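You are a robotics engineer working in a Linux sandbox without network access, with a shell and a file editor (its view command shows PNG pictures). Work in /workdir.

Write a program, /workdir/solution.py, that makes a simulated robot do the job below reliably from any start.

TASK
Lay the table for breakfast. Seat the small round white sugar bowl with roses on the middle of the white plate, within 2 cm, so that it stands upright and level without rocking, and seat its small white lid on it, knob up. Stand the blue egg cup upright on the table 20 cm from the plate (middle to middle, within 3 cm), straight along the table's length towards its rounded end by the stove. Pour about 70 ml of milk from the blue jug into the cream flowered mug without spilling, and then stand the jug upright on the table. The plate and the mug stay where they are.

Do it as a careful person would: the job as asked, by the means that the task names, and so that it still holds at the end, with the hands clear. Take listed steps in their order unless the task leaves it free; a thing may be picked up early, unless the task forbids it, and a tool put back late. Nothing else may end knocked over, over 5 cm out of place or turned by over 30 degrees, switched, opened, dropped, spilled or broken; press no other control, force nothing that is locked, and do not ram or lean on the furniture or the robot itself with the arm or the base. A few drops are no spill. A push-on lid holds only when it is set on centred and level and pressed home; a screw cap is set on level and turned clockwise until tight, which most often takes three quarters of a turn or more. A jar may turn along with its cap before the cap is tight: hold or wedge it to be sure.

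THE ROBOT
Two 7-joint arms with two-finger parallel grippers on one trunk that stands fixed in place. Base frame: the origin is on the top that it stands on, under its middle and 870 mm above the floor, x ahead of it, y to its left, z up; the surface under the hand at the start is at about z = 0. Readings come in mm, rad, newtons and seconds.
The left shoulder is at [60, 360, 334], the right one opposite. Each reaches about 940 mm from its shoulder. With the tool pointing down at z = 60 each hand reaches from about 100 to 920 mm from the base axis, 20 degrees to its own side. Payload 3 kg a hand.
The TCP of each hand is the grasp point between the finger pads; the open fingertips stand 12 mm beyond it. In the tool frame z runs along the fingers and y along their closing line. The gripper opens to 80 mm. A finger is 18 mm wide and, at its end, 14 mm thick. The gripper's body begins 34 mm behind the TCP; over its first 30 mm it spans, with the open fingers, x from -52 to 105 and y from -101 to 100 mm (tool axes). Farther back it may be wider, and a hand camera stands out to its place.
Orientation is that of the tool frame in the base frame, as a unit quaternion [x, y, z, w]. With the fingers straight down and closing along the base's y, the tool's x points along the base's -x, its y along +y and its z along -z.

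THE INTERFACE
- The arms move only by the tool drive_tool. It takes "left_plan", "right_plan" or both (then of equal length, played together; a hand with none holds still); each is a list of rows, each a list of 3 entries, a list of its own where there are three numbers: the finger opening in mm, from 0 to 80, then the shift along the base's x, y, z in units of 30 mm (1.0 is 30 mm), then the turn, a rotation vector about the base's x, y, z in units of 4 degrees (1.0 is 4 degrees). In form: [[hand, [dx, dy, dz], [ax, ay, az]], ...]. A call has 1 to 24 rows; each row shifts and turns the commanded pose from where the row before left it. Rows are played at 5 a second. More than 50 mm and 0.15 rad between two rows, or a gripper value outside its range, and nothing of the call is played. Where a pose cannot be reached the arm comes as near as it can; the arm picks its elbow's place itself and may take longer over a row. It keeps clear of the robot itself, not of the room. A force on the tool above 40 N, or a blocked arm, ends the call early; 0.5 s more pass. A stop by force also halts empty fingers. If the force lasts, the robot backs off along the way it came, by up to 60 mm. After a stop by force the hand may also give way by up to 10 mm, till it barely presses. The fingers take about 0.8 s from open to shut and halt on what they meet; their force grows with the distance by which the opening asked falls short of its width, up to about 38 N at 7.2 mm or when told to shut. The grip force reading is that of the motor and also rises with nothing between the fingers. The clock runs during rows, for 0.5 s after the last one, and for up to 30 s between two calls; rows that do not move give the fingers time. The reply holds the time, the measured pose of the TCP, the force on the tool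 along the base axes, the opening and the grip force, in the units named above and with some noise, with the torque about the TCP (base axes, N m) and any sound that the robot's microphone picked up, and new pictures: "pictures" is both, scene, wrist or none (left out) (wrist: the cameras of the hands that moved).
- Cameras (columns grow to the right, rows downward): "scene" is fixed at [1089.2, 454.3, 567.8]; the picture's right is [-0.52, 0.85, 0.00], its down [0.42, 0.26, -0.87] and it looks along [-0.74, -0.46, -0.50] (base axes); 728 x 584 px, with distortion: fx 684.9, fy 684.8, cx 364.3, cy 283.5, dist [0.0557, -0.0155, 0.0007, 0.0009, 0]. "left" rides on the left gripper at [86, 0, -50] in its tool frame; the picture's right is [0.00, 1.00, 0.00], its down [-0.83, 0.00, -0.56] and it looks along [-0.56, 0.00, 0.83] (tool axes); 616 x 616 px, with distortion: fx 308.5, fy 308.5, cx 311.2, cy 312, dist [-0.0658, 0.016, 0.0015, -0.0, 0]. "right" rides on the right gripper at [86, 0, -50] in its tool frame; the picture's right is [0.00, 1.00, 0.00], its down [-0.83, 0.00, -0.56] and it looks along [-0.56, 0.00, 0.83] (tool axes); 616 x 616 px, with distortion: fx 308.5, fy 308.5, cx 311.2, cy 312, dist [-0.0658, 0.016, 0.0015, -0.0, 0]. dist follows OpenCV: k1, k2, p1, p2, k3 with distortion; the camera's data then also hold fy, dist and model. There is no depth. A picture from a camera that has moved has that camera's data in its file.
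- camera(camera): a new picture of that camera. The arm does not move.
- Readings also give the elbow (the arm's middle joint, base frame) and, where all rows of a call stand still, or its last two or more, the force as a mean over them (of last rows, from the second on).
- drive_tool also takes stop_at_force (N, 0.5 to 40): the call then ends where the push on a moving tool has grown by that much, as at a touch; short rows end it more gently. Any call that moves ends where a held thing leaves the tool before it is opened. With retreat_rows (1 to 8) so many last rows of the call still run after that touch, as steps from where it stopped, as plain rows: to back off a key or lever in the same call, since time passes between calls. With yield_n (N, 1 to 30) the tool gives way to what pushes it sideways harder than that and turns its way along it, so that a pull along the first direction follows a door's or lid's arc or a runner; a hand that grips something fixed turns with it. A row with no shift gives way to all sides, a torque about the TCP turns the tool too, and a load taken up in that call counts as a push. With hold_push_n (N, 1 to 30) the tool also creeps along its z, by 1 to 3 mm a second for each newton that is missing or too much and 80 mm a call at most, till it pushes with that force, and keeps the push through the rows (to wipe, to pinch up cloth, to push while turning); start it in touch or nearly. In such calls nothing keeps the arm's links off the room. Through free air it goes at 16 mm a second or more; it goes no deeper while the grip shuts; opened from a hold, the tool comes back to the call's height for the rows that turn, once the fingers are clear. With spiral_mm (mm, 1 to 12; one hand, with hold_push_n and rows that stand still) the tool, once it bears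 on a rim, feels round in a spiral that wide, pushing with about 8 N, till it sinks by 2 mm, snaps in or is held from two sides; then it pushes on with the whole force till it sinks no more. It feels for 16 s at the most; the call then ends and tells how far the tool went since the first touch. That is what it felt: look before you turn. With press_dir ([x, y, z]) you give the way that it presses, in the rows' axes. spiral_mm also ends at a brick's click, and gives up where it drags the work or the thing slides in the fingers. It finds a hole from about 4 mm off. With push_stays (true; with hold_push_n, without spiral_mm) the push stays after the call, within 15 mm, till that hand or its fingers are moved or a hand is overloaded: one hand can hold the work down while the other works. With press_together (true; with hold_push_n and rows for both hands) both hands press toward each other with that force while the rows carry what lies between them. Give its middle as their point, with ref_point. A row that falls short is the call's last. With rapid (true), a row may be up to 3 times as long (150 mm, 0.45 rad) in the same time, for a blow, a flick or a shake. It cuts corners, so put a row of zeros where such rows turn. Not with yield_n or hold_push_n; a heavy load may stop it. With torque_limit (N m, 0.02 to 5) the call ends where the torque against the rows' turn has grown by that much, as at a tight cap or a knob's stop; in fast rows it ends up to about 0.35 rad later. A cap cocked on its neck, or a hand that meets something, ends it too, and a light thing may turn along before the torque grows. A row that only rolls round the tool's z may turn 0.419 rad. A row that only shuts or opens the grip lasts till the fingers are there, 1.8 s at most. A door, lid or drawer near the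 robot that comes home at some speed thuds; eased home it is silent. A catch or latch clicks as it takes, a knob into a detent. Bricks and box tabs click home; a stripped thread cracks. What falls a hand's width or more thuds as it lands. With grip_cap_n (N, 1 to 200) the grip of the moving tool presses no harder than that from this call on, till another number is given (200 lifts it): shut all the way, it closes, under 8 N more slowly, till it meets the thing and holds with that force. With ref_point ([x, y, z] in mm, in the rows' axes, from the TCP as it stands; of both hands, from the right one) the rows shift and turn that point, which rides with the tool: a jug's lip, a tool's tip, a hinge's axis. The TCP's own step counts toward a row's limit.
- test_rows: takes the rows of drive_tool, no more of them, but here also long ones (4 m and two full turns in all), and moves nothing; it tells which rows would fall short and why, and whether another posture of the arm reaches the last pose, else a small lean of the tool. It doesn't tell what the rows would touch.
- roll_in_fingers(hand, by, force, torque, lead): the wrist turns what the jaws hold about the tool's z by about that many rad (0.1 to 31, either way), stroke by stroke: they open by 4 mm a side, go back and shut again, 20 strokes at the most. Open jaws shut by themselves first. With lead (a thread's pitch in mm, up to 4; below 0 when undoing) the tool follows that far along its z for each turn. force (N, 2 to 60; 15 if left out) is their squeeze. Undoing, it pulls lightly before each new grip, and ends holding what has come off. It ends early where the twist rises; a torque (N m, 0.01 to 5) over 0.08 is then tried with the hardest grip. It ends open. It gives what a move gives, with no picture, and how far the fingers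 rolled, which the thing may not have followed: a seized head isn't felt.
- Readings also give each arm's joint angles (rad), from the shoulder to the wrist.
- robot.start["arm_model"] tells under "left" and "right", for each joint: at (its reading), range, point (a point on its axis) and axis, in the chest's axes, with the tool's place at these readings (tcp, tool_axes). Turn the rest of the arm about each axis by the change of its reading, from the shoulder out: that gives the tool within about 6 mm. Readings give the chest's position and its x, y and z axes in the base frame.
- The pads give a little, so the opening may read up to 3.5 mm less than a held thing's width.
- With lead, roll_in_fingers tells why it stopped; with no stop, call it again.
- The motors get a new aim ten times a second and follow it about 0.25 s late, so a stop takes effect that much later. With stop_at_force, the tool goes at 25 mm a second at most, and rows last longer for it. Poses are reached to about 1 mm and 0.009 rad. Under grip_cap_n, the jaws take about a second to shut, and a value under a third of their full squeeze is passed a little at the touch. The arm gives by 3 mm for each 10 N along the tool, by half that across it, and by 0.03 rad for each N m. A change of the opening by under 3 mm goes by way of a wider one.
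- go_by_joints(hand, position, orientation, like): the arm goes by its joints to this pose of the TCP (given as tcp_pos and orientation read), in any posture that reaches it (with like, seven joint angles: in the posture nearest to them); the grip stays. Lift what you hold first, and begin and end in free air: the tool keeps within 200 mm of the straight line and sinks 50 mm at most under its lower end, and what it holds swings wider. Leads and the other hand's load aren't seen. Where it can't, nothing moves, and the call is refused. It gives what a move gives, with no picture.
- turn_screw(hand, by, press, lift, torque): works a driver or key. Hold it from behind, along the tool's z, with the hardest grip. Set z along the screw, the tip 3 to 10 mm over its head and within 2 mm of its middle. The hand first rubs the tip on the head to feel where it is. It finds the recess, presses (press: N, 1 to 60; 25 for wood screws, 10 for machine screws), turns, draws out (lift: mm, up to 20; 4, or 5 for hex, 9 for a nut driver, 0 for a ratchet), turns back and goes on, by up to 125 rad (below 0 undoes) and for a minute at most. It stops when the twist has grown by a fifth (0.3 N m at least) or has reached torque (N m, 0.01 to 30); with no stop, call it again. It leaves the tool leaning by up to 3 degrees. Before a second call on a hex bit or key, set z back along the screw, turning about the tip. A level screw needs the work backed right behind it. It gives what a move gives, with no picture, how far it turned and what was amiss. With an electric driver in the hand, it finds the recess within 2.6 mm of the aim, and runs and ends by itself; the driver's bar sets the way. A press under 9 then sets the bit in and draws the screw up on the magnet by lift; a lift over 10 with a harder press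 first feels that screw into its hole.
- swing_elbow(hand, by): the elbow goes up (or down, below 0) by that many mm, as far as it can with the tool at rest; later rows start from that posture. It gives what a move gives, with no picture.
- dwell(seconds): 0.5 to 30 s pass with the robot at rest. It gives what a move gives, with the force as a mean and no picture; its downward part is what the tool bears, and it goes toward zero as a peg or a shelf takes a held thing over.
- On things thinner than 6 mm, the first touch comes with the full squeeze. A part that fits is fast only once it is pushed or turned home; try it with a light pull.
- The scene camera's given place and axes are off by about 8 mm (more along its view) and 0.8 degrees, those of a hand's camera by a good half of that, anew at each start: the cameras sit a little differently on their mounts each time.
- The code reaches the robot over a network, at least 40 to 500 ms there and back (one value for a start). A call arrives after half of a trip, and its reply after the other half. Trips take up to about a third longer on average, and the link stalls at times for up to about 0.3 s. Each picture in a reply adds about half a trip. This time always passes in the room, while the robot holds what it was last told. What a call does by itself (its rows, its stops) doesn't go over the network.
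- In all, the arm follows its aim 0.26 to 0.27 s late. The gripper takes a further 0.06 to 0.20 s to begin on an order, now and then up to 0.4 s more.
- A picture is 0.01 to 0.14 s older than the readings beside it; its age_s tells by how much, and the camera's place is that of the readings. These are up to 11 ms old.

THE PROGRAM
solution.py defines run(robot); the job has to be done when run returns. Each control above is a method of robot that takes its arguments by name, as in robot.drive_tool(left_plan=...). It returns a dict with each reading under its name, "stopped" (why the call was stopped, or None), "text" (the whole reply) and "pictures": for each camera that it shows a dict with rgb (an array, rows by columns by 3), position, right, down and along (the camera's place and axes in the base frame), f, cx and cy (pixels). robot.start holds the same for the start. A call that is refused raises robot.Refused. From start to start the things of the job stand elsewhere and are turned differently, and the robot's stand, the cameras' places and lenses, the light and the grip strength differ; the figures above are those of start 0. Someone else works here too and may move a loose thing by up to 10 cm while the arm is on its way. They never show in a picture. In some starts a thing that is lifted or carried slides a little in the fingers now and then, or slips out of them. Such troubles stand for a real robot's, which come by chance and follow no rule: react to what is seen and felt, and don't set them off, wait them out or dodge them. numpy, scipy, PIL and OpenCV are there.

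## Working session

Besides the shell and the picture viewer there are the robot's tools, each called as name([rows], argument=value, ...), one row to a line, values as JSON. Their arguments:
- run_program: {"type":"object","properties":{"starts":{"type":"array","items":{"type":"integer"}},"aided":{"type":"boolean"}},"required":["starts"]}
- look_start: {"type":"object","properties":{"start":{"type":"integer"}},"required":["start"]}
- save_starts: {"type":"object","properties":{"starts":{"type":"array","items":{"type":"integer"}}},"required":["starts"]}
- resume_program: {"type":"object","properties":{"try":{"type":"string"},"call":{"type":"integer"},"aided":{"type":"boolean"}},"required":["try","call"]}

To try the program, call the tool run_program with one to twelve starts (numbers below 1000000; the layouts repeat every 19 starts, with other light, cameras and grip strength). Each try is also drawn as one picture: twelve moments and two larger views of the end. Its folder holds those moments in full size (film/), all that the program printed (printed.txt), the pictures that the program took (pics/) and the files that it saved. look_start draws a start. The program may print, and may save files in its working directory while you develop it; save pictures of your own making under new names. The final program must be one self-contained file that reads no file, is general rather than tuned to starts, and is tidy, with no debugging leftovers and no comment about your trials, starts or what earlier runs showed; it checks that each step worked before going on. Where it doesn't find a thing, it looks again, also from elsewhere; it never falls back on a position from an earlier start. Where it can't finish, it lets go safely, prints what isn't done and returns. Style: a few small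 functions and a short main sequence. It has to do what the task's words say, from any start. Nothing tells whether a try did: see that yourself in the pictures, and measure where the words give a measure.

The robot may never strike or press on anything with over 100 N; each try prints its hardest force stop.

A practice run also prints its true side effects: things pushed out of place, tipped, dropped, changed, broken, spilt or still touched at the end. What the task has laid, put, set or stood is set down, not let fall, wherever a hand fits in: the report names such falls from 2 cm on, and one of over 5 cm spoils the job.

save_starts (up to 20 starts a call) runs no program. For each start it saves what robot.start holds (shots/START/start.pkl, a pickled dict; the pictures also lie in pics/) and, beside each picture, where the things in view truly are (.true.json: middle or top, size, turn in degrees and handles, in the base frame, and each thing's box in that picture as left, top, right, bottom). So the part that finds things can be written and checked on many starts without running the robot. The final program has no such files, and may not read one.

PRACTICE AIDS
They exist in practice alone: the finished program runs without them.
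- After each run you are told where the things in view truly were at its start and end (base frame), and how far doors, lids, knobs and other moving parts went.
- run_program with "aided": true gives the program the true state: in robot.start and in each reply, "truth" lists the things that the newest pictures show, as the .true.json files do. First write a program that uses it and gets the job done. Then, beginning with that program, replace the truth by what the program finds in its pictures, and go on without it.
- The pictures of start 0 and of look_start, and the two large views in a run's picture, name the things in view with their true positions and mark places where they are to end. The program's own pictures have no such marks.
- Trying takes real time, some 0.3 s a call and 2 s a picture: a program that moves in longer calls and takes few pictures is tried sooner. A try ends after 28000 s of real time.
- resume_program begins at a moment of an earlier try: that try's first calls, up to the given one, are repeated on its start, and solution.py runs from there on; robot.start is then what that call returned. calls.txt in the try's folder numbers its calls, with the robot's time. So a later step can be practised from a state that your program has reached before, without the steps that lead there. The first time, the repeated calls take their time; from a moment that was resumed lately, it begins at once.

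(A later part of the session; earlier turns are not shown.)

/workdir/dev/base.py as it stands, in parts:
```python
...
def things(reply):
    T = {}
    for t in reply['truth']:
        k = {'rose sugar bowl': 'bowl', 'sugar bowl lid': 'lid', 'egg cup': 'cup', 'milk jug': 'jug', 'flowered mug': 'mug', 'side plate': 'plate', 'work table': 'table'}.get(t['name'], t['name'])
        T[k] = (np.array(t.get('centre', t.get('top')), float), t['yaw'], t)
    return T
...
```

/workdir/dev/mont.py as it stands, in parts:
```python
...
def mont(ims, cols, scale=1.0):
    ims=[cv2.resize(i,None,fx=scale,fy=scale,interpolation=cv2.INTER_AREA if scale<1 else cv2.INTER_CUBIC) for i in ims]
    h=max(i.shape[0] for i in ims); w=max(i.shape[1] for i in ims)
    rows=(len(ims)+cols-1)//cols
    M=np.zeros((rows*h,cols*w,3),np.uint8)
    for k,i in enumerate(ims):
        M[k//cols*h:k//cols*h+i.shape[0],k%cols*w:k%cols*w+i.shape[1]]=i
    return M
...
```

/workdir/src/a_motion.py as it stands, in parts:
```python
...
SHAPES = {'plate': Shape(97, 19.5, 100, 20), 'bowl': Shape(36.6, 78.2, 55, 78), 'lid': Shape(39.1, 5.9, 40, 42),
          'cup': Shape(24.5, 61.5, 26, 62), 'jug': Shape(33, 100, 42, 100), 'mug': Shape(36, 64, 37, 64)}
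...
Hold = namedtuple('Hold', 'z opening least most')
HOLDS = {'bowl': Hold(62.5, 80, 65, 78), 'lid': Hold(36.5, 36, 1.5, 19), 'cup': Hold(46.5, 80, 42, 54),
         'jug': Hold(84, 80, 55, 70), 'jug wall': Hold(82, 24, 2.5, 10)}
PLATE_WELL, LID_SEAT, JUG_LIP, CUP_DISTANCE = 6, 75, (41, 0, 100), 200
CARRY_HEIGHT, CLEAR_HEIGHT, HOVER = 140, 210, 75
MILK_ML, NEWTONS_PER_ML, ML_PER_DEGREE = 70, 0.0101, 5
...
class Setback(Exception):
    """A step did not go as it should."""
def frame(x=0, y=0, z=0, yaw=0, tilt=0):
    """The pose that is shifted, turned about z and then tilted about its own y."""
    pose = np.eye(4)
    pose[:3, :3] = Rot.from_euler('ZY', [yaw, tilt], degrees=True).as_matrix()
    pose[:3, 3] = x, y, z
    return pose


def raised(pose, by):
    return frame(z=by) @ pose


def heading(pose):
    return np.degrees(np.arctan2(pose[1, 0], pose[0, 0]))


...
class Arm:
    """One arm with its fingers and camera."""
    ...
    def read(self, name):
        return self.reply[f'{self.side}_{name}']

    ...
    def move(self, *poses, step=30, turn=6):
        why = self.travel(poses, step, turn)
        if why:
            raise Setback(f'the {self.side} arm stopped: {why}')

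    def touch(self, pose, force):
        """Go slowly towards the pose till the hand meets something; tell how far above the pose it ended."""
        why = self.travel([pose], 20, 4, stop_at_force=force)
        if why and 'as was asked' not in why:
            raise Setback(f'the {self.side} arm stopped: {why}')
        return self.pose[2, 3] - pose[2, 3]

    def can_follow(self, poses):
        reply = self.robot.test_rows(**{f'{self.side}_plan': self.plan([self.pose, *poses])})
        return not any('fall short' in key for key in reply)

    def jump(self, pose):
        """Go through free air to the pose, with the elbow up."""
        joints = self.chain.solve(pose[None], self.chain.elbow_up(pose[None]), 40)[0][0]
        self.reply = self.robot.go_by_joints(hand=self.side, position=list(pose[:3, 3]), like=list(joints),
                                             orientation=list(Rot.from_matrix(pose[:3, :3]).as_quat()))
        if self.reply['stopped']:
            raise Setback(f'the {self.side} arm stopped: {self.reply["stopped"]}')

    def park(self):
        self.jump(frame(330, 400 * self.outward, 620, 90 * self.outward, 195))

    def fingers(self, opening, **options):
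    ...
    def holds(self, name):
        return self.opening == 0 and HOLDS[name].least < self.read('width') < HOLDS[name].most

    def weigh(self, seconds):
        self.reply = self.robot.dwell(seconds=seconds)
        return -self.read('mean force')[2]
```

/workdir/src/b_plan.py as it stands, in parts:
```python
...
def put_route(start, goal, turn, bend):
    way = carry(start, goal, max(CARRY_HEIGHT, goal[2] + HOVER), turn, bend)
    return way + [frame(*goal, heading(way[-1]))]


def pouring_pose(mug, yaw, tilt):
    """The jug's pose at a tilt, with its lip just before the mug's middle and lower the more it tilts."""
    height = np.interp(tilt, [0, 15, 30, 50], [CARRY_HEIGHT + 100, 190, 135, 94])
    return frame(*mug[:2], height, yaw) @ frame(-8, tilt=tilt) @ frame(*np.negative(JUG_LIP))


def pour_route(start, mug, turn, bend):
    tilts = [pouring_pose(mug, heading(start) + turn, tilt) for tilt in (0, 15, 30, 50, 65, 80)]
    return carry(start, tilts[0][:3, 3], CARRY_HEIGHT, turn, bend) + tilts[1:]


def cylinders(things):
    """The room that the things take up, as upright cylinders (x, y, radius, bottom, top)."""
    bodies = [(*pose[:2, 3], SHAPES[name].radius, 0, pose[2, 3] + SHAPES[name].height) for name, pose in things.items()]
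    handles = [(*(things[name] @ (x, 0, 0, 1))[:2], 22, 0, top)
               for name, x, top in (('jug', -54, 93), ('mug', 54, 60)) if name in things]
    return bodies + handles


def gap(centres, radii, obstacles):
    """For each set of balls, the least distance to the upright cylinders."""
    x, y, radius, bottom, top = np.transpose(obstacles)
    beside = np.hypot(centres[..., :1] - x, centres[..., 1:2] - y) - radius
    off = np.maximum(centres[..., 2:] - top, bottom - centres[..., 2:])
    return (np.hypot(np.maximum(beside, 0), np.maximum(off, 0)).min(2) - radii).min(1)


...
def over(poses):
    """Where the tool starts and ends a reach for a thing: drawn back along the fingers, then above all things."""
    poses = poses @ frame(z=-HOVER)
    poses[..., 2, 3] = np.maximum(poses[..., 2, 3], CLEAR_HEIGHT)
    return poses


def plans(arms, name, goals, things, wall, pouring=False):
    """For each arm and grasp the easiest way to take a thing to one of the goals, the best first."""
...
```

```bash
cd /workdir && cat > src/d_job.py <<'E'
class Table:
    """The two arms and what they know of the table."""

    def __init__(self, robot):
        self.robot, self.arms = robot, [Arm(robot, 'left'), Arm(robot, 'right')]
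        self.things, self.to_round_end, self.wall = {}, None, None
        self.full_weight, self.poured = None, 0
        self.held = None

    def survey(self, shift):
        """Look the table over from above with both hands."""
        pictures = []
        for arm in self.arms:
            arm.park()
        for arm in self.arms:
            own = [arm.picture()]
            for x, y, z, yaw, lean in SURVEY:
                arm.jump(frame(x + shift, (y - shift) * arm.outward, z, yaw * arm.outward, 180 + lean))
                own.append(arm.picture())
            arm.park()
            pictures += own
        if self.wall is None:
            self.to_round_end, self.wall = find_ends(pictures)
        self.things = find_things(pictures)
        missing = [name for name in SHAPES if name not in self.things]
        if missing:
            raise Setback(f'not seen: {", ".join(missing)}')

    def look(self, arm, name):
        """Find a thing exactly, near where it is thought to be."""
        pose = locate(arm.picture(name), name, self.things[name])
        if pose is None or np.linalg.norm((pose - self.things[name])[:3, 3]) > 15:
            raise Setback(f'the {name} is not where it was')
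        self.things[name] = pose
        return pose

    def free_spots(self, name, near):
        """Clear places on the table from which an arm has an easy way to a point."""
        shoulder = min((arm.chain.shoulder[:2] for arm in self.arms), key=lambda at: abs(np.hypot(*(near[:2] - at)) - 450))
        others = cylinders({other: pose for other, pose in self.things.items() if other != name})
        spots = np.array(list(product(range(200, 481, 40), range(-520, 521, 40), [0])))
        spots = spots[(gap(spots[:, None], 0, others) > 110) & (spots[:, :2] @ self.wall[:2] < self.wall[2] - 280)]
        spots = spots[np.argsort(abs(np.hypot(*(spots[:, :2] - shoulder).T) - 470))]
        return [spot for index, spot in enumerate(spots[:12]) if np.all(np.hypot(*(spots[:index] - spot)[:, :2].T) > 100)][:3]

    def reach(self, name, options, route):
        """Bring a hand over a thing by the first plan that the arm can follow to its end, and return that plan."""
        start = self.things[name]
        for plan in options[:12]:
            path = np.array([start, *route(start, plan.goal, plan.turn, plan.bend)]) @ plan.grasp
            for arm in self.arms:
                if arm is not plan.arm:
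                    arm.park()
            try:
                plan.arm.jump(over(path[0]))
            except self.robot.Refused:
                continue
            if plan.arm.can_follow(path):
                return plan
        return None

    def pick(self, name, plan, hold):
        """Look closely, take the thing and lift it."""
        arm, grasp = plan.arm, plan.grasp
        arm.opening = HOLDS[hold].opening
        arm.move(self.things[name] @ grasp @ frame(z=-HOVER))
        start = self.look(arm, name)
        arm.move(start @ grasp @ frame(z=-45))
        if arm.touch(start @ grasp, 4) > 3:
            raise Setback(f'the fingers met something over the {name}')
        arm.fingers(0, grip_cap_n=22)
        if not arm.holds(hold):
            raise Setback(f'the fingers did not close on the {name} as they should')
        self.held = Held(arm, hold, [start @ grasp])
        self.take_along([raised(start, 15) @ grasp], step=8)
        return start

    def take_along(self, poses, step=20, turn=5):
        arm, hold, trail = self.held
        arm.move(*poses, step=step, turn=turn)
        trail.extend(poses)
        arm.picture('held ' + hold)
        if not arm.holds(hold):
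            raise Setback('the fingers lost their hold')

    def set_down(self, pose):
        """Lower what is held till it stands, let go and draw back."""
        arm, hold, _ = self.held
        high = arm.touch(raised(pose, -10), 2.5) - 10
        print('   contact', hold, round(high, 1))
        if not -8 < high < 8:
            raise Setback(f'the {hold} came to rest {high:.0f} mm off its height')
        self.held = None
        arm.fingers(HOLDS[hold].opening)
        arm.move(arm.pose @ frame(z=-HOVER), step=15)

    def let_go(self):
        """After a setback, put back what is held and draw the hands up."""
        if self.held and self.held.arm.holds(self.held.hold):
            arm, _, trail = self.held
            arm.move(*trail[:0:-1], step=20, turn=5)
            self.set_down(trail[0])
        self.held = None
        for arm in self.arms:
            if arm.pose[2, 3] < CLEAR_HEIGHT - 5:
                arm.opening = max(arm.opening, 24)
                arm.move(over(arm.pose))
            arm.fingers(80)

    def put(self, name, goals, onto=None):
        """Move a thing to one of the goals; one that lies on another thing is looked at again before setting down."""
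        options = plans(self.arms, name, goals, self.things, self.wall)
        plan = self.reach(name, options, put_route)
        if not plan:
            raise Setback(f'no arm can take the {name} there')
        arm, goal = plan.arm, np.array(plan.goal, float)
        *way, end = put_route(self.pick(name, plan, name), goal, plan.turn, plan.bend)
        self.take_along(np.array(way) @ plan.grasp)
        if onto:
            end[:2, 3] = self.look(arm, onto)[:2, 3]
        self.take_along([raised(end, 35) @ plan.grasp])
        self.set_down(end @ plan.grasp)
        self.things[name] = end
        self.look(arm, name)
        arm.move(over(arm.pose))
        arm.fingers(80)

    def pour(self):
        mug = self.things['mug'][:3, 3]
        options = plans(self.arms, 'jug', [mug], self.things, self.wall, pouring=True)
        plan = self.reach('jug', [plan for plan in options if plan.score > 0.3], pour_route)
        if not plan:
            self.put('jug', self.free_spots('jug', mug))
            plan = self.reach('jug', plans(self.arms, 'jug', [mug], self.things, self.wall, pouring=True), pour_route)
        if not plan:
            raise Setback('no arm can pour from the jug')
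        arm, start = plan.arm, self.pick('jug', plan, 'jug wall')
        way = np.array(pour_route(start, mug, plan.turn, plan.bend)[:5]) @ plan.grasp
        self.take_along(way)
        mug, yaw = self.look(arm, 'mug')[:3, 3], heading(start) + plan.turn
        self.full_weight = self.full_weight or arm.weigh(30)
        tilt = 36
        self.take_along([pouring_pose(mug, yaw, part) @ plan.grasp for part in (15, 30, tilt)], step=10, turn=3)
        while self.poured < MILK_ML - 3 and tilt < 90:
            tilt += np.clip(0.7 * (MILK_ML - self.poured) / ML_PER_DEGREE, 0.8, 4)
            arm.move(pouring_pose(mug, yaw, tilt) @ plan.grasp, step=8, turn=1.5)
            self.held.trail.append(pouring_pose(mug, yaw, tilt) @ plan.grasp)
            self.poured = (self.full_weight - arm.weigh(3 if self.poured < 30 else 20)) / NEWTONS_PER_ML
            print('   tilt', round(tilt, 1), round(self.poured, 1))
        arm.picture('poured')
        self.let_go()


Held = namedtuple('Held', 'arm hold trail')
SURVEY = [(430, 400, 400, 0, 34), (400, 120, 400, 0, 34), (330, 150, 520, -60, 20)]


def goals(table):
    """Where the bowl, the lid and the egg cup belong, and how near they must be."""
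    plate, bowl = table.things['plate'][:3, 3], table.things['bowl'][:3, 3]
    return [('bowl', plate + (0, 0, PLATE_WELL), 'plate', 14), ('lid', bowl + (0, 0, LID_SEAT), 'bowl', 8),
            ('cup', plate + CUP_DISTANCE * np.r_[table.to_round_end, 0], None, 18)]


def misplaced(table):
    return [(name, goal, onto) for name, goal, onto, near in goals(table)
            if np.linalg.norm(table.things[name][:3, 3] - goal) > near]


def run(robot):
    table = Table(robot)
    for attempt in range(6):
        try:
            table.survey(attempt % 3 * 25)
            if not misplaced(table) and table.poured > MILK_ML - 8:
                print('The table is laid.')
                return
            while misplaced(table):
                name, goal, onto = misplaced(table)[0]
                table.put(name, [goal], onto)
            if table.poured <= MILK_ML - 8:
                table.pour()
        except (Setback, robot.Refused) as why:
            print('Setback:', why)
            table.let_go()
    print('Not done')
E
python - <<'E'
s=open('/workdir/src/a_motion.py').read()
s=s.replace("""        self.jump(frame(330, 400 * self.outward, 620, 90 * self.outward, 195))
""","""        pose = frame(330, 400 * self.outward, 620, 90 * self.outward, 195)
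        if np.linalg.norm(self.pose - pose) > 5:
            self.jump(pose)
""")
s=s.rstrip('\n')+'''

    def picture(self, tag=''):
        return self.robot.camera(camera=self.side)['pictures'][self.side]


'''
open('/workdir/src/a_motion.py','w').write(s)
E
cat > dev/aid.py <<'E'


# ---- development aids ----
import pickle, time, traceback
NAMES={'rose sugar bowl': 'bowl', 'sugar bowl lid': 'lid', 'egg cup': 'cup', 'milk jug': 'jug', 'flowered mug': 'mug', 'side plate': 'plate', 'work table': 'table'}
LOG=[]
def parse(lst):
    T={}
    for t in lst or []:
        k=NAMES.get(t['name'])
        if k is None: continue
        c=t.get('centre',t.get('top')); z=t['foot_top_z'][0] if 'foot_top_z' in t else 0
        P=frame(c[0],c[1],z,t['yaw'])
        if k=='jug': P=P@frame(-16.5,0,0,180)
        if k=='mug': P=P@frame(-19.5)
        T[k]=P
    return T
def _picture(self, tag=''):
    r=self.robot.camera(camera=self.side); pic=r['pictures'][self.side]; pic['truth']=r.get('truth')
    e=dict(pic); e['rgb']=cv2.imencode('.png',pic['rgb'])[1]
    LOG.append(dict(tag=tag,side=self.side,pic=e,pose=self.pose,width=self.read('width'),time=self.reply['time']))
    if tag.startswith('held') and pic['truth']:
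        name=tag.split()[1]; t=[t for t in pic['truth'] if NAMES.get(t['name'])==name and 'centre' in t]
        if t: print('   held',name,'in tool',np.round((np.linalg.inv(self.pose)@np.r_[t[0]['centre'],1])[:3],1),'tilt',t[0]['tilt'],'yaw',round(t[0]['yaw']-heading(self.pose))%360,'w',self.read('width'),'z',round(self.pose[2,3]))
    return pic
Arm.picture=_picture
_reach=Table.reach
def reach(self,name,options,route):
    p=_reach(self,name,options,route)
    print(name,route.__name__,'t',self.arms[0].reply['time'],self.arms[1].reply['time'],'options',len(options),'->',p and (f"#{[o is p for o in options].index(True)} {p.arm.side} score {p.score:.2f} lean {np.degrees(np.arccos(-p.grasp[2,2])):.0f} spin {heading(p.grasp):.0f} turn {p.turn} bend {p.bend} goal {np.round(p.goal)}"))
    return p
Table.reach=reach
_fingers=Arm.fingers
def fingers(self,opening,**kw):
    _fingers(self,opening,**kw)
    if opening==0: print('   grip',self.read('width'),self.read('grasp_force'),self.read('contact_force'),self.reply['stopped'])
Arm.fingers=fingers
if USE_TRUTH:
    def find_things(pictures):
        T={}
        for p in pictures: T.update(parse(p['truth']))
        T.pop('table',None); return T
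    def find_ends(pictures):
        t=[parse(p['truth'])['table'] for p in pictures if 'table' in parse(p['truth'])][0]
        d=np.array([0,np.sign(t[0,0])]); return d,np.r_[-d,-d@t[:2,3]+750]
    def locate(pic,name,guess):
        P=parse(pic['truth']).get(name)
        if P is None: print('   no truth for',name); return guess
        if name in('lid','cup','plate'): P=frame(*P[:3,3],heading(guess))
        return P
_run=run
def run(robot):
    try: _run(robot)
    except Exception: print(traceback.format_exc())
    pickle.dump(LOG,open('log.pkl','wb'))
E
cat > dev/mk.sh <<'E'
#!/bin/bash
# mk.sh truth|log|final
cd /workdir
case $1 in
truth) (cat src/a_motion.py src/b_plan.py src/c_see.py src/d_job.py 2>/dev/null; echo "USE_TRUTH=True"; cat dev/aid.py) > solution.py;;
log) (cat src/a_motion.py src/b_plan.py src/c_see.py src/d_job.py; echo "USE_TRUTH=False"; cat dev/aid.py) > solution.py;;
final) cat src/a_motion.py src/b_plan.py src/c_see.py src/d_job.py > solution.py;;
esac
python -m py_compile solution.py && wc -l solution.py; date
E
chmod +x dev/mk.sh; dev/mk.sh truth
```

```text
546 solution.py
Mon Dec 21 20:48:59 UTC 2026
```

run_program(starts=[7], aided=true)

```text
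start 7: the program ran to its end; ended at 338 s after 141 calls; force stops 0; side effects: none; picture: runs/019_start7/film.png
truly, at the start (base frame, mm): rose sugar bowl middle [270.0, -344.0, 39.0], turned -22.0 degrees; side plate top [285.0, -140.0, 6.0], turned -180.0 degrees; sugar bowl lid middle [387.0, -477.0, 21.0], turned -176.0 degrees; egg cup middle [522.0, -292.0, 31.0], turned 102.0 degrees; work table top [250.0, 60.0, 0.0], turned -180.0 degrees; milk jug middle [322.0, 239.0, 50.0], turned -25.0 degrees; flowered mug middle [416.0, 74.0, 32.0], turned -48.0 degrees; side plate middle [285.0, -140.0, 10.0], turned -180.0 degrees
truly, at the end (base frame, mm): rose sugar bowl middle [286.0, -141.0, 45.0], turned -22.0 degrees; sugar bowl lid middle [283.0, -141.0, 102.0], turned -176.0 degrees; egg cup middle [285.0, -340.0, 31.0], turned 102.0 degrees; work table top [250.0, 60.0, 0.0], turned -180.0 degrees; milk jug middle [323.0, 235.0, 50.0], turned -25.0 degrees; flowered mug middle [416.0, 74.0, 32.0], turned -48.0 degrees
bowl put_route t 40.1 31.6 options 48 -> #1 left score 0.93 lean 15 spin -0 turn 0 bend 0 goal [ 285. -140.    6.]
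   grip 74.2 22.5 [-0.1, -0.4, -0.1] None
   held bowl in tool [ 6.6  0.2 27. ] tilt 1 yaw 0 w 73.5 z 81
   held bowl in tool [ 6.9  0.6 26.4] tilt 0 yaw 0 w 73.5 z 206
   held bowl in tool [ 7.  -0.3 26.7] tilt 1 yaw 1 w 73.5 z 107
   contact bowl 1.2
lid put_route t 76.9 84.2 options 58 -> #0 right score 0.86 lean 15 spin 180 turn 0 bend 130 goal [ 286. -141.   81.]
   grip 3.3 23.7 [0.6, 1.7, 5.7] None
   held lid in tool [ 1.9 -0.1 20.7] tilt 0 yaw 180 w 3.3 z 54
   held lid in tool [ 2.8 -0.1 21.1] tilt 0 yaw 180 w 3.3 z 195
   held lid in tool [ 2.2 -1.  21.5] tilt 0 yaw 180 w 3.3 z 156
   contact lid 1.6
cup put_route t 132.3 126.2 options 83 -> #0 left score 0.95 lean 0 spin -120 turn 0 bend 0 goal [ 285. -340.    0.]
   grip 48.4 18.9 [0.4, 0.6, 0.2] None
   held cup in tool [ 0.   0.2 19.6] tilt 0 yaw 120 w 48.4 z 65
   held cup in tool [ 0.3 -0.3 19.1] tilt 0 yaw 120 w 48.4 z 189
   held cup in tool [ 0.7  0.1 19.5] tilt 0 yaw 120 w 48.4 z 86
   contact cup 0.5
jug pour_route t 169.6 173.3 options 7 -> #0 right score 0.87 lean 20 spin 50 turn 0 bend 0 goal [403.  88.   0.]
   grip 6.7 21.1 [-0.9, 0.8, 0.3] None
   held jug in tool [-21.7  13.   30.2] tilt 1 yaw 130 w 6.7 z 99
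   held jug in tool [-21.3  12.6  29.9] tilt 1 yaw 129 w 6.7 z 225
   held jug in tool [-21.4  12.4  30.7] tilt 36 yaw 133 w 6.7 z 149
   tilt 40.0 27.7
   tilt 44.0 10.9
   tilt 48.0 14.9
   tilt 52.0 15.8
   tilt 56.0 12.9
   tilt 60.0 18.8
   tilt 64.0 22.8
   tilt 68.0 53.5
   tilt 70.3 72.3
   contact jug wall 1.5
The table is laid.
```

View /workdir/runs/019_start7/film.png

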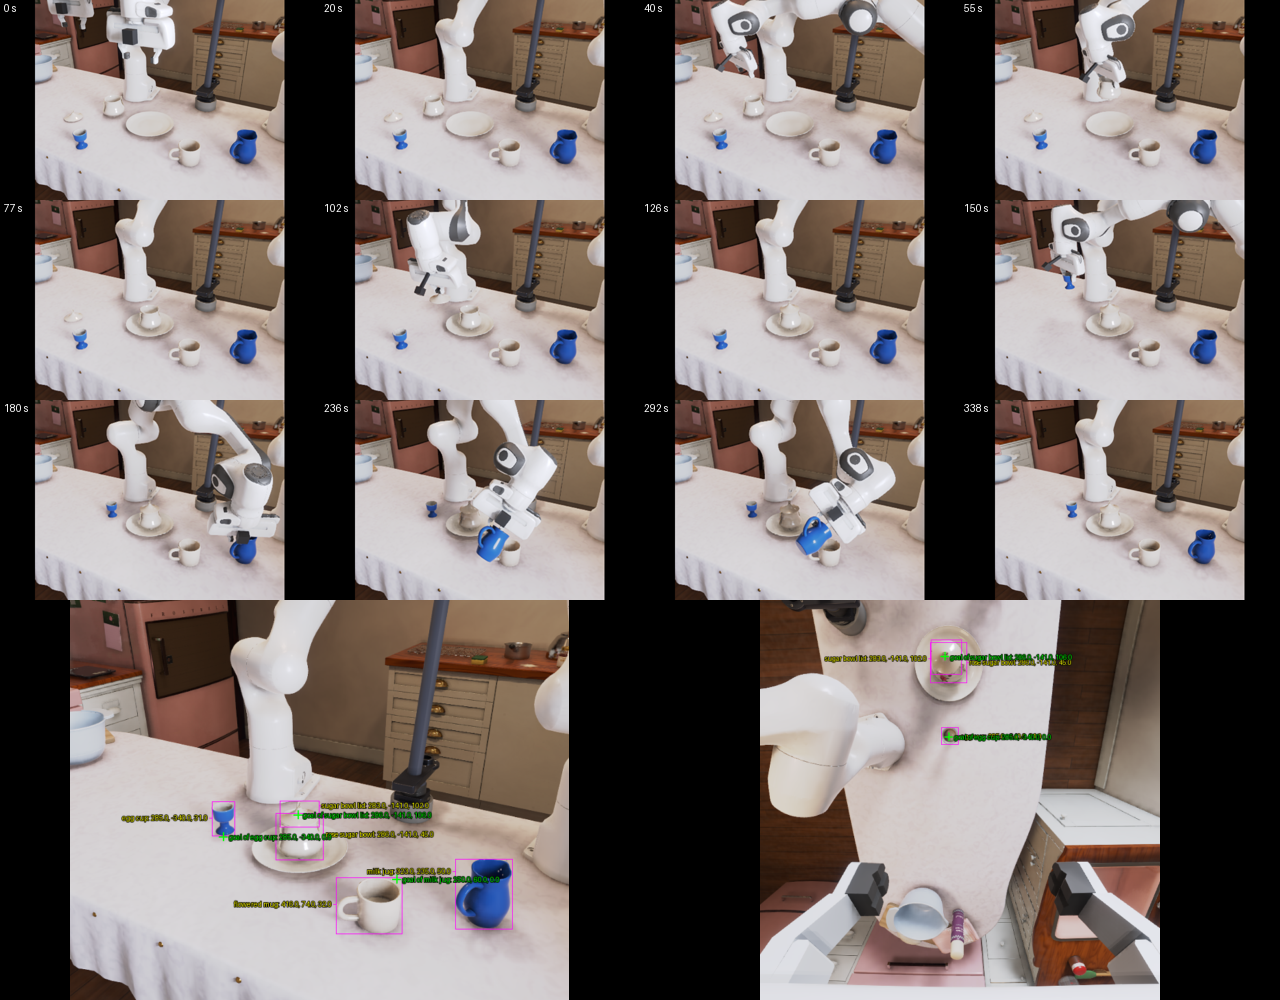

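```bash
cd /workdir; cat > dev/e6.py <<'E'
def run(robot):
    L,R=Arm(robot,'left'),Arm(robot,'right')
    R.park(); L.park()
    def both(t):
        r=robot.dwell(seconds=t); return r['left_mean force']+r['right_mean force']
    np.set_printoptions(precision=3,suppress=True,linewidth=200)
    for t,n in ((30,8),(10,10),(3,16)):
        a=np.array([both(t) for _ in range(n)]); print(t,'mean',a.mean(0),'std',a.std(0,ddof=1)); print('   z',a[:,2],a[:,5])
    for yaw,tilt in ((0,0),(0,-50),(90,50),(-90,50),(0,40),(0,0)):
        L.jump(frame(480,330,330,yaw,180+tilt)); R.jump(frame(480,-330,330,-yaw,180+tilt))
        a=np.array([both(30) for _ in range(2)]); print(yaw,tilt,a.mean(0),a[:,2],a[:,5])
E
cat src/a_motion.py dev/e6.py > solution.py
```

```text
(no output)
```

run_program(starts=[7], aided=true)

```text
start 7: the program ran to its end; ended at 823 s after 60 calls; force stops 0; side effects: none; picture: runs/020_start7/film.png
truly, at the start (base frame, mm): rose sugar bowl middle [270.0, -344.0, 39.0], turned -22.0 degrees; side plate top [285.0, -140.0, 6.0], turned -180.0 degrees; sugar bowl lid middle [387.0, -477.0, 21.0], turned -176.0 degrees; egg cup middle [522.0, -292.0, 31.0], turned 102.0 degrees; work table top [250.0, 60.0, 0.0], turned -180.0 degrees; milk jug middle [322.0, 239.0, 50.0], turned -25.0 degrees; flowered mug middle [416.0, 74.0, 32.0], turned -48.0 degrees; side plate middle [285.0, -140.0, 10.0], turned -180.0 degrees
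truly, at the end (base frame, mm): rose sugar bowl middle [270.0, -344.0, 39.0], turned -22.0 degrees; side plate top [285.0, -140.0, 6.0], turned -180.0 degrees; sugar bowl lid middle [387.0, -477.0, 21.0], turned -176.0 degrees; egg cup middle [522.0, -292.0, 31.0], turned 102.0 degrees; work table top [250.0, 60.0, 0.0], turned -180.0 degrees; milk jug middle [322.0, 239.0, 50.0], turned -25.0 degrees; flowered mug middle [416.0, 74.0, 32.0], turned -48.0 degrees; side plate middle [285.0, -140.0, 10.0], turned -180.0 degrees
30 mean [ 0.014 -0.007 -0.012 -0.002 -0.005 -0.007] std [0.031 0.024 0.033 0.032 0.029 0.042]
   z [-0.03 -0.05 -0.04  0.03  0.04 -0.02  0.   -0.03] [ 0.02 -0.08  0.02  0.    0.04  0.01 -0.06 -0.01]
10 mean [-0.032 -0.004 -0.004 -0.012 -0.012 -0.012] std [0.027 0.058 0.039 0.061 0.042 0.057]
   z [ 0.06 -0.01  0.01  0.03 -0.02 -0.04  0.01  0.03 -0.07 -0.04] [-0.02  0.04 -0.04  0.09 -0.02 -0.06 -0.12 -0.01  0.02  0.  ]
3 mean [ 0.014 -0.01   0.017 -0.014 -0.006  0.004] std [0.046 0.055 0.07  0.072 0.071 0.099]
   z [ 0.09 -0.02  0.12  0.1   0.04  0.01 -0.09 -0.01  0.11 -0.07 -0.06 -0.02 -0.04  0.08 -0.04  0.07] [-0.05 -0.2  -0.06 -0.02 -0.06  0.02 -0.01  0.2   0.14  0.06  0.05  0.1  -0.11  0.04  0.04 -0.07]
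0 0 [ 0.015  0.02   0.     0.025 -0.01  -0.005] [-0.01  0.01] [ 0.02 -0.03]
0 -50 [ 0.005 -0.015 -0.01   0.     0.02  -0.01 ] [-0.02  0.  ] [-0.02  0.  ]
90 50 [-0.015  0.005  0.01   0.025 -0.02  -0.01 ] [ 0.04 -0.02] [-0.01 -0.01]
-90 50 [ 0.035  0.    -0.02  -0.025  0.005  0.005] [-0.02 -0.02] [-0.04  0.05]
0 40 [ 0.03  -0.015  0.02   0.045  0.02  -0.005] [0.02 0.02] [-0.01  0.  ]
0 0 [ 0.015  0.01  -0.025  0.005  0.02   0.01 ] [-0.06  0.01] [ 0.04 -0.02]
```

```bash
cd /workdir
cat > dev/logs.py <<'E'
import pickle, cv2, glob, numpy as np
def load(run):
    d=glob.glob(f'/workdir/runs/{run}*')[0]
    L=pickle.load(open(d+'/log.pkl','rb'))
    for e in L: e['pic']['rgb']=cv2.imdecode(e['pic']['rgb'],1)
    return L
if __name__=='__main__':
    import sys
    from mont import mont
    L=load(sys.argv[1]); idx=eval(sys.argv[2]) if len(sys.argv)>2 else range(len(L))
    ims=[]
    for i in idx:
        if i>=len(L): break
        im=L[i]['pic']['rgb'][:,:,::-1].copy(); cv2.putText(im,f"{i} {L[i]['tag']} {L[i]['side'][0]}",(5,30),0,1,(0,160,0),2); ims.append(im)
    cv2.imwrite('/workdir/dev/show.png',mont(ims,int(sys.argv[3]) if len(sys.argv)>3 else 7,float(sys.argv[4]) if len(sys.argv)>4 else .45))
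E
python dev/logs.py 019 "range(35)" 7 .46; python - <<'E'
import sys; sys.path.insert(0,'/workdir/dev')
from logs import *
L=load('019'); print(len(L))
for t in L[-2]['pic']['truth']: print(t)
E
cat runs/019_start7/calls.txt | awk '{printf "%s:%s%s ", $1,$2,substr($4,1,2)}'
```

```text
39
{'name': 'rose sugar bowl', 'centre': [286.0, -141.0, 45.0], 'size': [111.0, 94.0, 78.0], 'yaw': -22.0, 'tilt': 0, 'foot_top_z': [6.0, 85.0]}
{'name': 'side plate', 'top': [285.0, -140.0, 6.0], 'size': [117.0, 117.0], 'yaw': -180.0}
{'name': 'sugar bowl lid', 'centre': [283.0, -141.0, 102.0], 'size': [80.0, 80.0, 42.0], 'yaw': -176.0, 'tilt': 0, 'foot_top_z': [81.0, 123.0]}
{'name': 'egg cup', 'centre': [285.0, -340.0, 31.0], 'size': [50.0, 50.0, 62.0], 'yaw': 102.0, 'tilt': 0, 'foot_top_z': [0.0, 62.0]}
{'name': 'work table', 'top': [250.0, 60.0, 0.0], 'size': [640.0, 1200.0], 'yaw': -180.0}
{'name': 'milk jug', 'centre': [323.0, 235.0, 50.0], 'size': [115.0, 75.0, 100.0], 'yaw': -25.0, 'tilt': 0, 'foot_top_z': [0.0, 100.0], 'handles': [[371.0, 212.0, 64.0]]}
{'name': 'flowered mug', 'centre': [416.0, 74.0, 32.0], 'size': [111.0, 72.0, 64.0], 'yaw': -48.0, 'tilt': 0, 'foot_top_z': [0.0, 64.0], 'handles': [[449.0, 38.0, 37.0]]}
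{'name': 'side plate', 'centre': [285.0, -140.0, 10.0], 'size': [200.0, 197.0, 20.0], 'yaw': -180.0, 'tilt': 0, 'foot_top_z': [0.0, 20.0]}
1:2.8go 2:5.9go 3:6.2ca 4:9.2go 5:9.5ca 6:12.4go 7:12.7ca 8:15.8go 9:16.1ca 10:19.5go 11:19.7ca 12:22.8go 13:23.1ca 14:25.3go 15:25.6ca 16:28.0go 17:28.2ca 18:31.6go 19:40.1go 20:40.4te 21:42.2dr 22:42.5ca 23:44.3dr 24:46.9dr 25:48.3dr 26:49.9dr 27:50.2ca 28:55.0dr 29:55.2ca 30:55.7ca 31:58.1dr 32:58.4ca 33:61.2dr 34:62.4dr 35:64.8dr 36:65.0ca 37:67.0dr 38:68.0dr 39:76.9go 40:84.2go 41:84.5te 42:86.5dr 43:86.7ca 44:88.5dr 45:91.1dr 46:94.0dr 47:95.7dr 48:96.0ca 49:101.7dr 50:104.0dr 51:104.2ca 52:104.7ca 53:106.5dr 54:106.8ca 55:109.5dr 56:110.9dr 57:113.3dr 58:113.6ca 59:115.6dr 60:117.0dr 61:126.2go 62:132.3go 63:132.6te 64:134.4dr 65:134.7ca 66:136.5dr 67:139.1dr 68:141.7dr 69:143.3dr 70:143.6ca 71:149.5dr 72:149.8ca 73:152.8dr 74:153.1ca 75:155.8dr 76:157.2dr 77:159.7dr 78:159.9ca 79:161.9dr 80:163.0dr 81:169.6go 82:173.3go 83:173.6te 84:175.3dr 85:175.5ca 86:177.3dr 87:179.9dr 88:181.7dr 89:183.3dr 90:183.6ca 91:188.6dr 92:188.9ca 93:189.4ca 94:220.3dw 95:223.9dr 96:224.3ca 97:226.2dr 98:230.1dw 99:231.9dr 100:235.7dw 101:237.5dr 102:241.3dw 103:243.1dr 104:246.9dw 105:248.7dr 106:252.5dw 107:254.3dr 108:258.1dw 109:259.9dr 110:263.7dw 111:265.5dr 112:269.3dw 113:270.9dr 114:291.6dw 115:291.9ca 116:297.7dr 117:300.5dr 118:302.2dr 119:303.6dr 120:306.0dr 121:307.1dr 122:308.9dr 123:310.4dr 124:313.9go 125:314.1ca 126:317.1go 127:317.4ca 128:319.4go 129:319.7ca 130:322.1go 131:322.4ca 132:325.8go 133:326.1ca 134:329.1go 135:329.3ca 136:331.5go 137:331.8ca 138:334.1go 139:334.4ca 140:337.8go 
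```

View /workdir/dev/show.png

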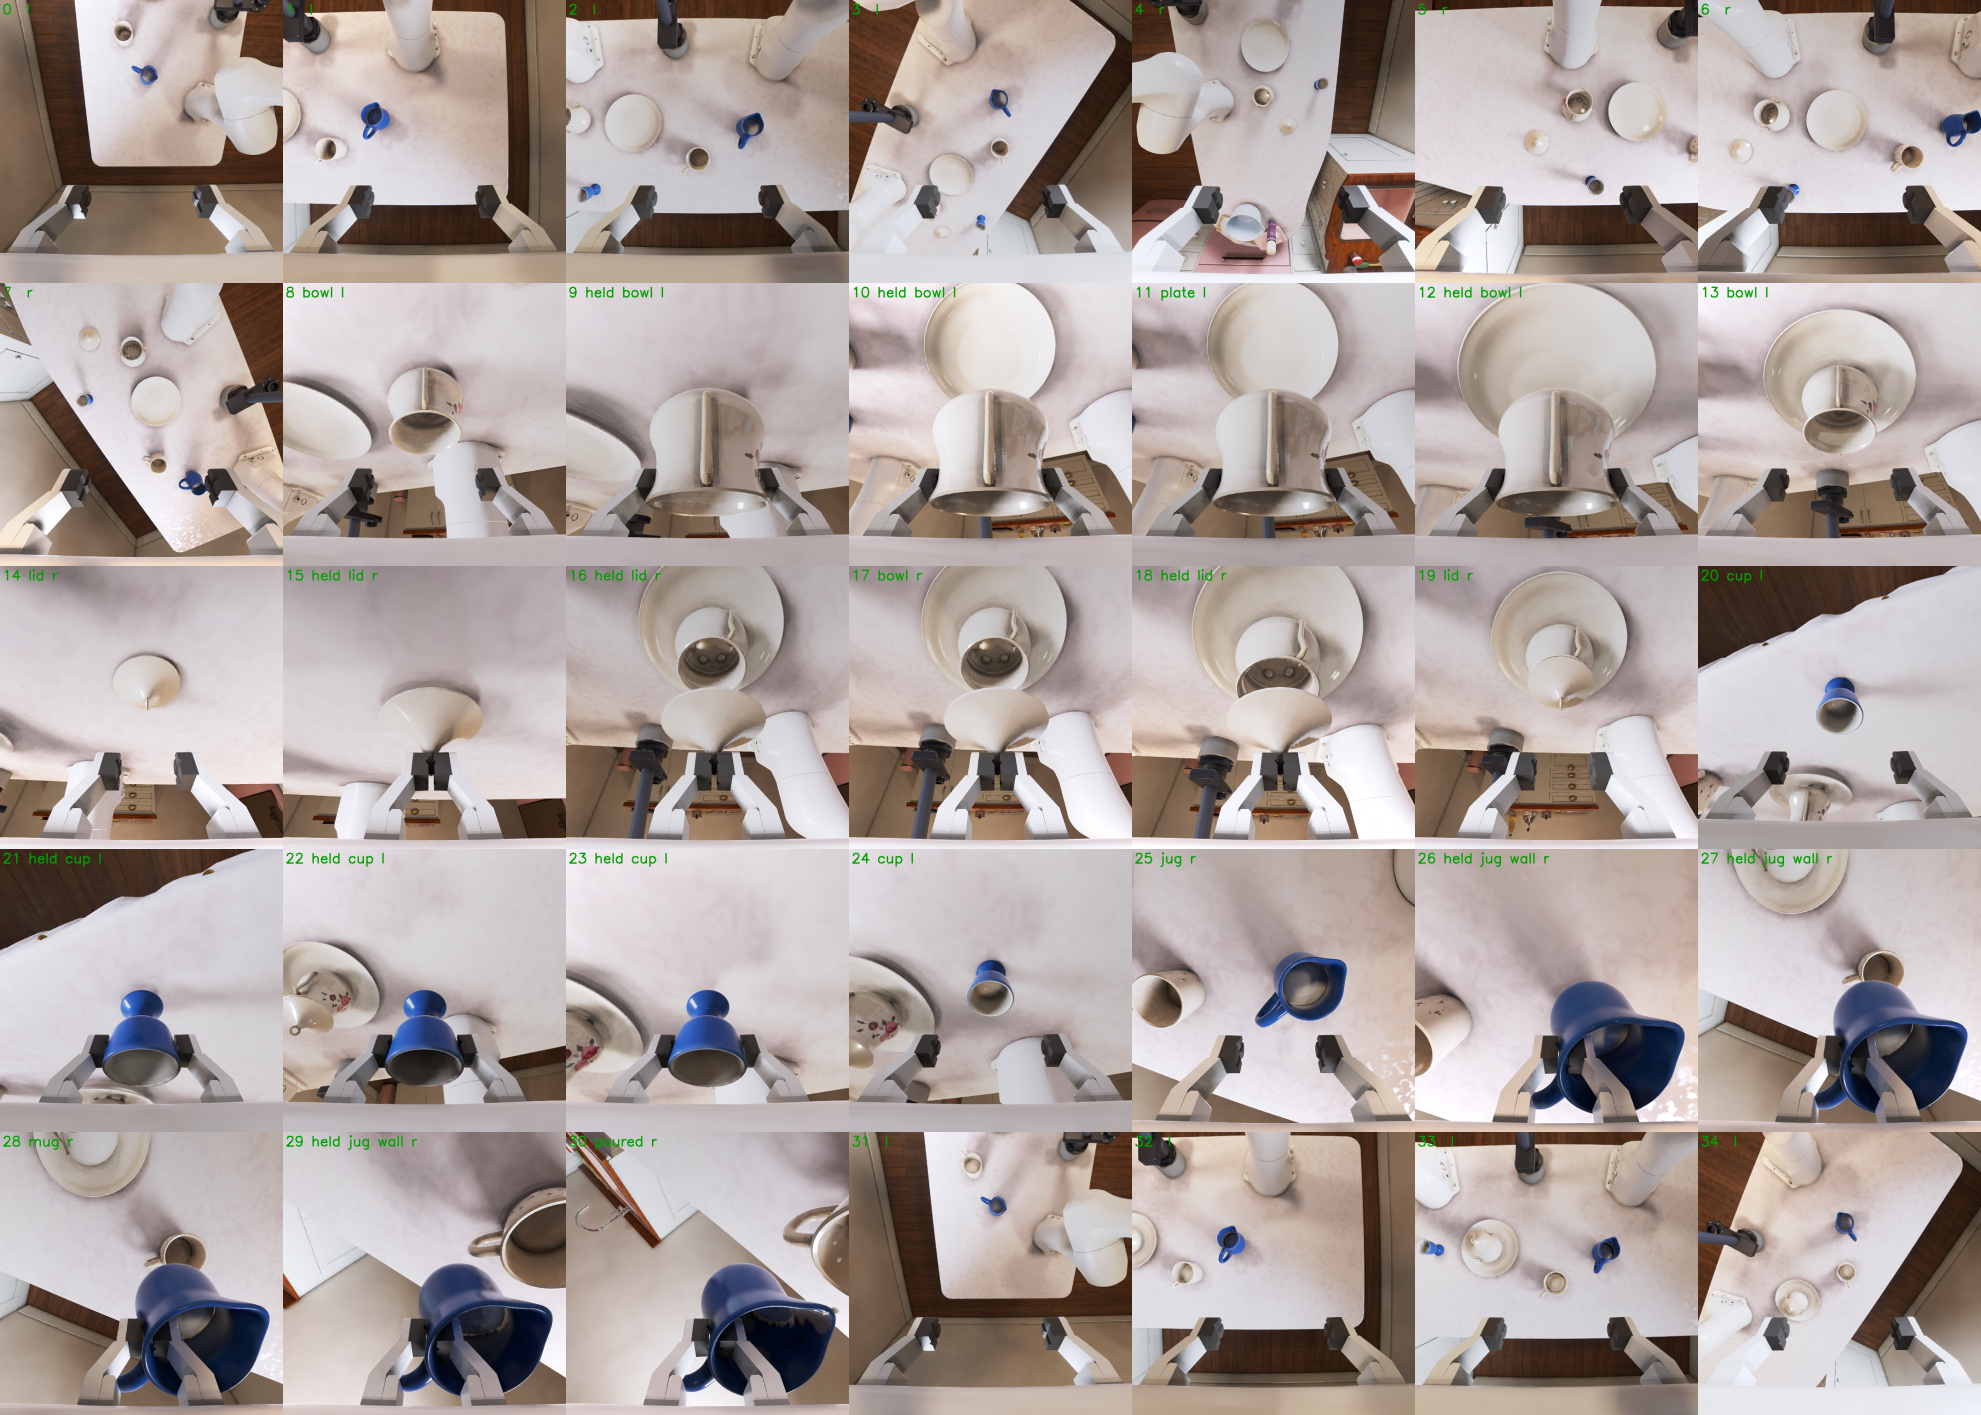

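```bash
cd /workdir; python - <<'E'
s=open('src/a_motion.py').read()
s=s.replace("Hold(36.5, 36, 1.5, 19)","Hold(38, 36, 1.5, 19)")
open('src/a_motion.py','w').write(s)
s=open('src/d_job.py').read()
s=s.replace("SURVEY = [(430, 400, 400, 0, 34), (400, 120, 400, 0, 34), (330, 150, 520, -60, 20)]","SURVEY = [(390, 410, 420, 0, 26), (380, 130, 420, 0, 26)]")
s=s.replace("""        arm.picture('poured')
        self.let_go()
""","""        arm.picture('poured')
        back = self.held.trail[7:5:-1]
        arm.move(*self.held.trail[:5:-1], step=12, turn=4)
        del self.held.trail[7:]
        print('   after', (self.full_weight - arm.weigh(20)) / NEWTONS_PER_ML, 'full', self.full_weight)
        self.let_go()
""")
s=s.replace("""        arm.fingers(HOLDS[hold].opening)
        arm.move(arm.pose @ frame(z=-HOVER), step=15)""","""        arm.fingers(HOLDS[hold].opening)
        arm.move(arm.pose @ frame(z=-HOVER), step=20)""")
s=s.replace("""        arm, start = plan.arm, self.pick""","""        self.pourer = plan.arm
        arm, start = plan.arm, self.pick""")
s=s.replace("""                print('The table is laid.')
                return
""","""                print('The table is laid.')
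                arm, mug = table.pourer, table.things['mug']
                try:
                    az = np.degrees(np.arctan2(*(mug[:2, 3] - arm.chain.shoulder[:2])[::-1]))
                    arm.jump(frame(*mug[:2, 3], 210, az) @ frame(40, tilt=200)); arm.picture('milk')
                except Exception as e: print(e)
                return
""")
open('src/d_job.py','w').write(s)
E
dev/mk.sh truth
```

```text
556 solution.py
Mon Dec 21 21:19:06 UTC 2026
```

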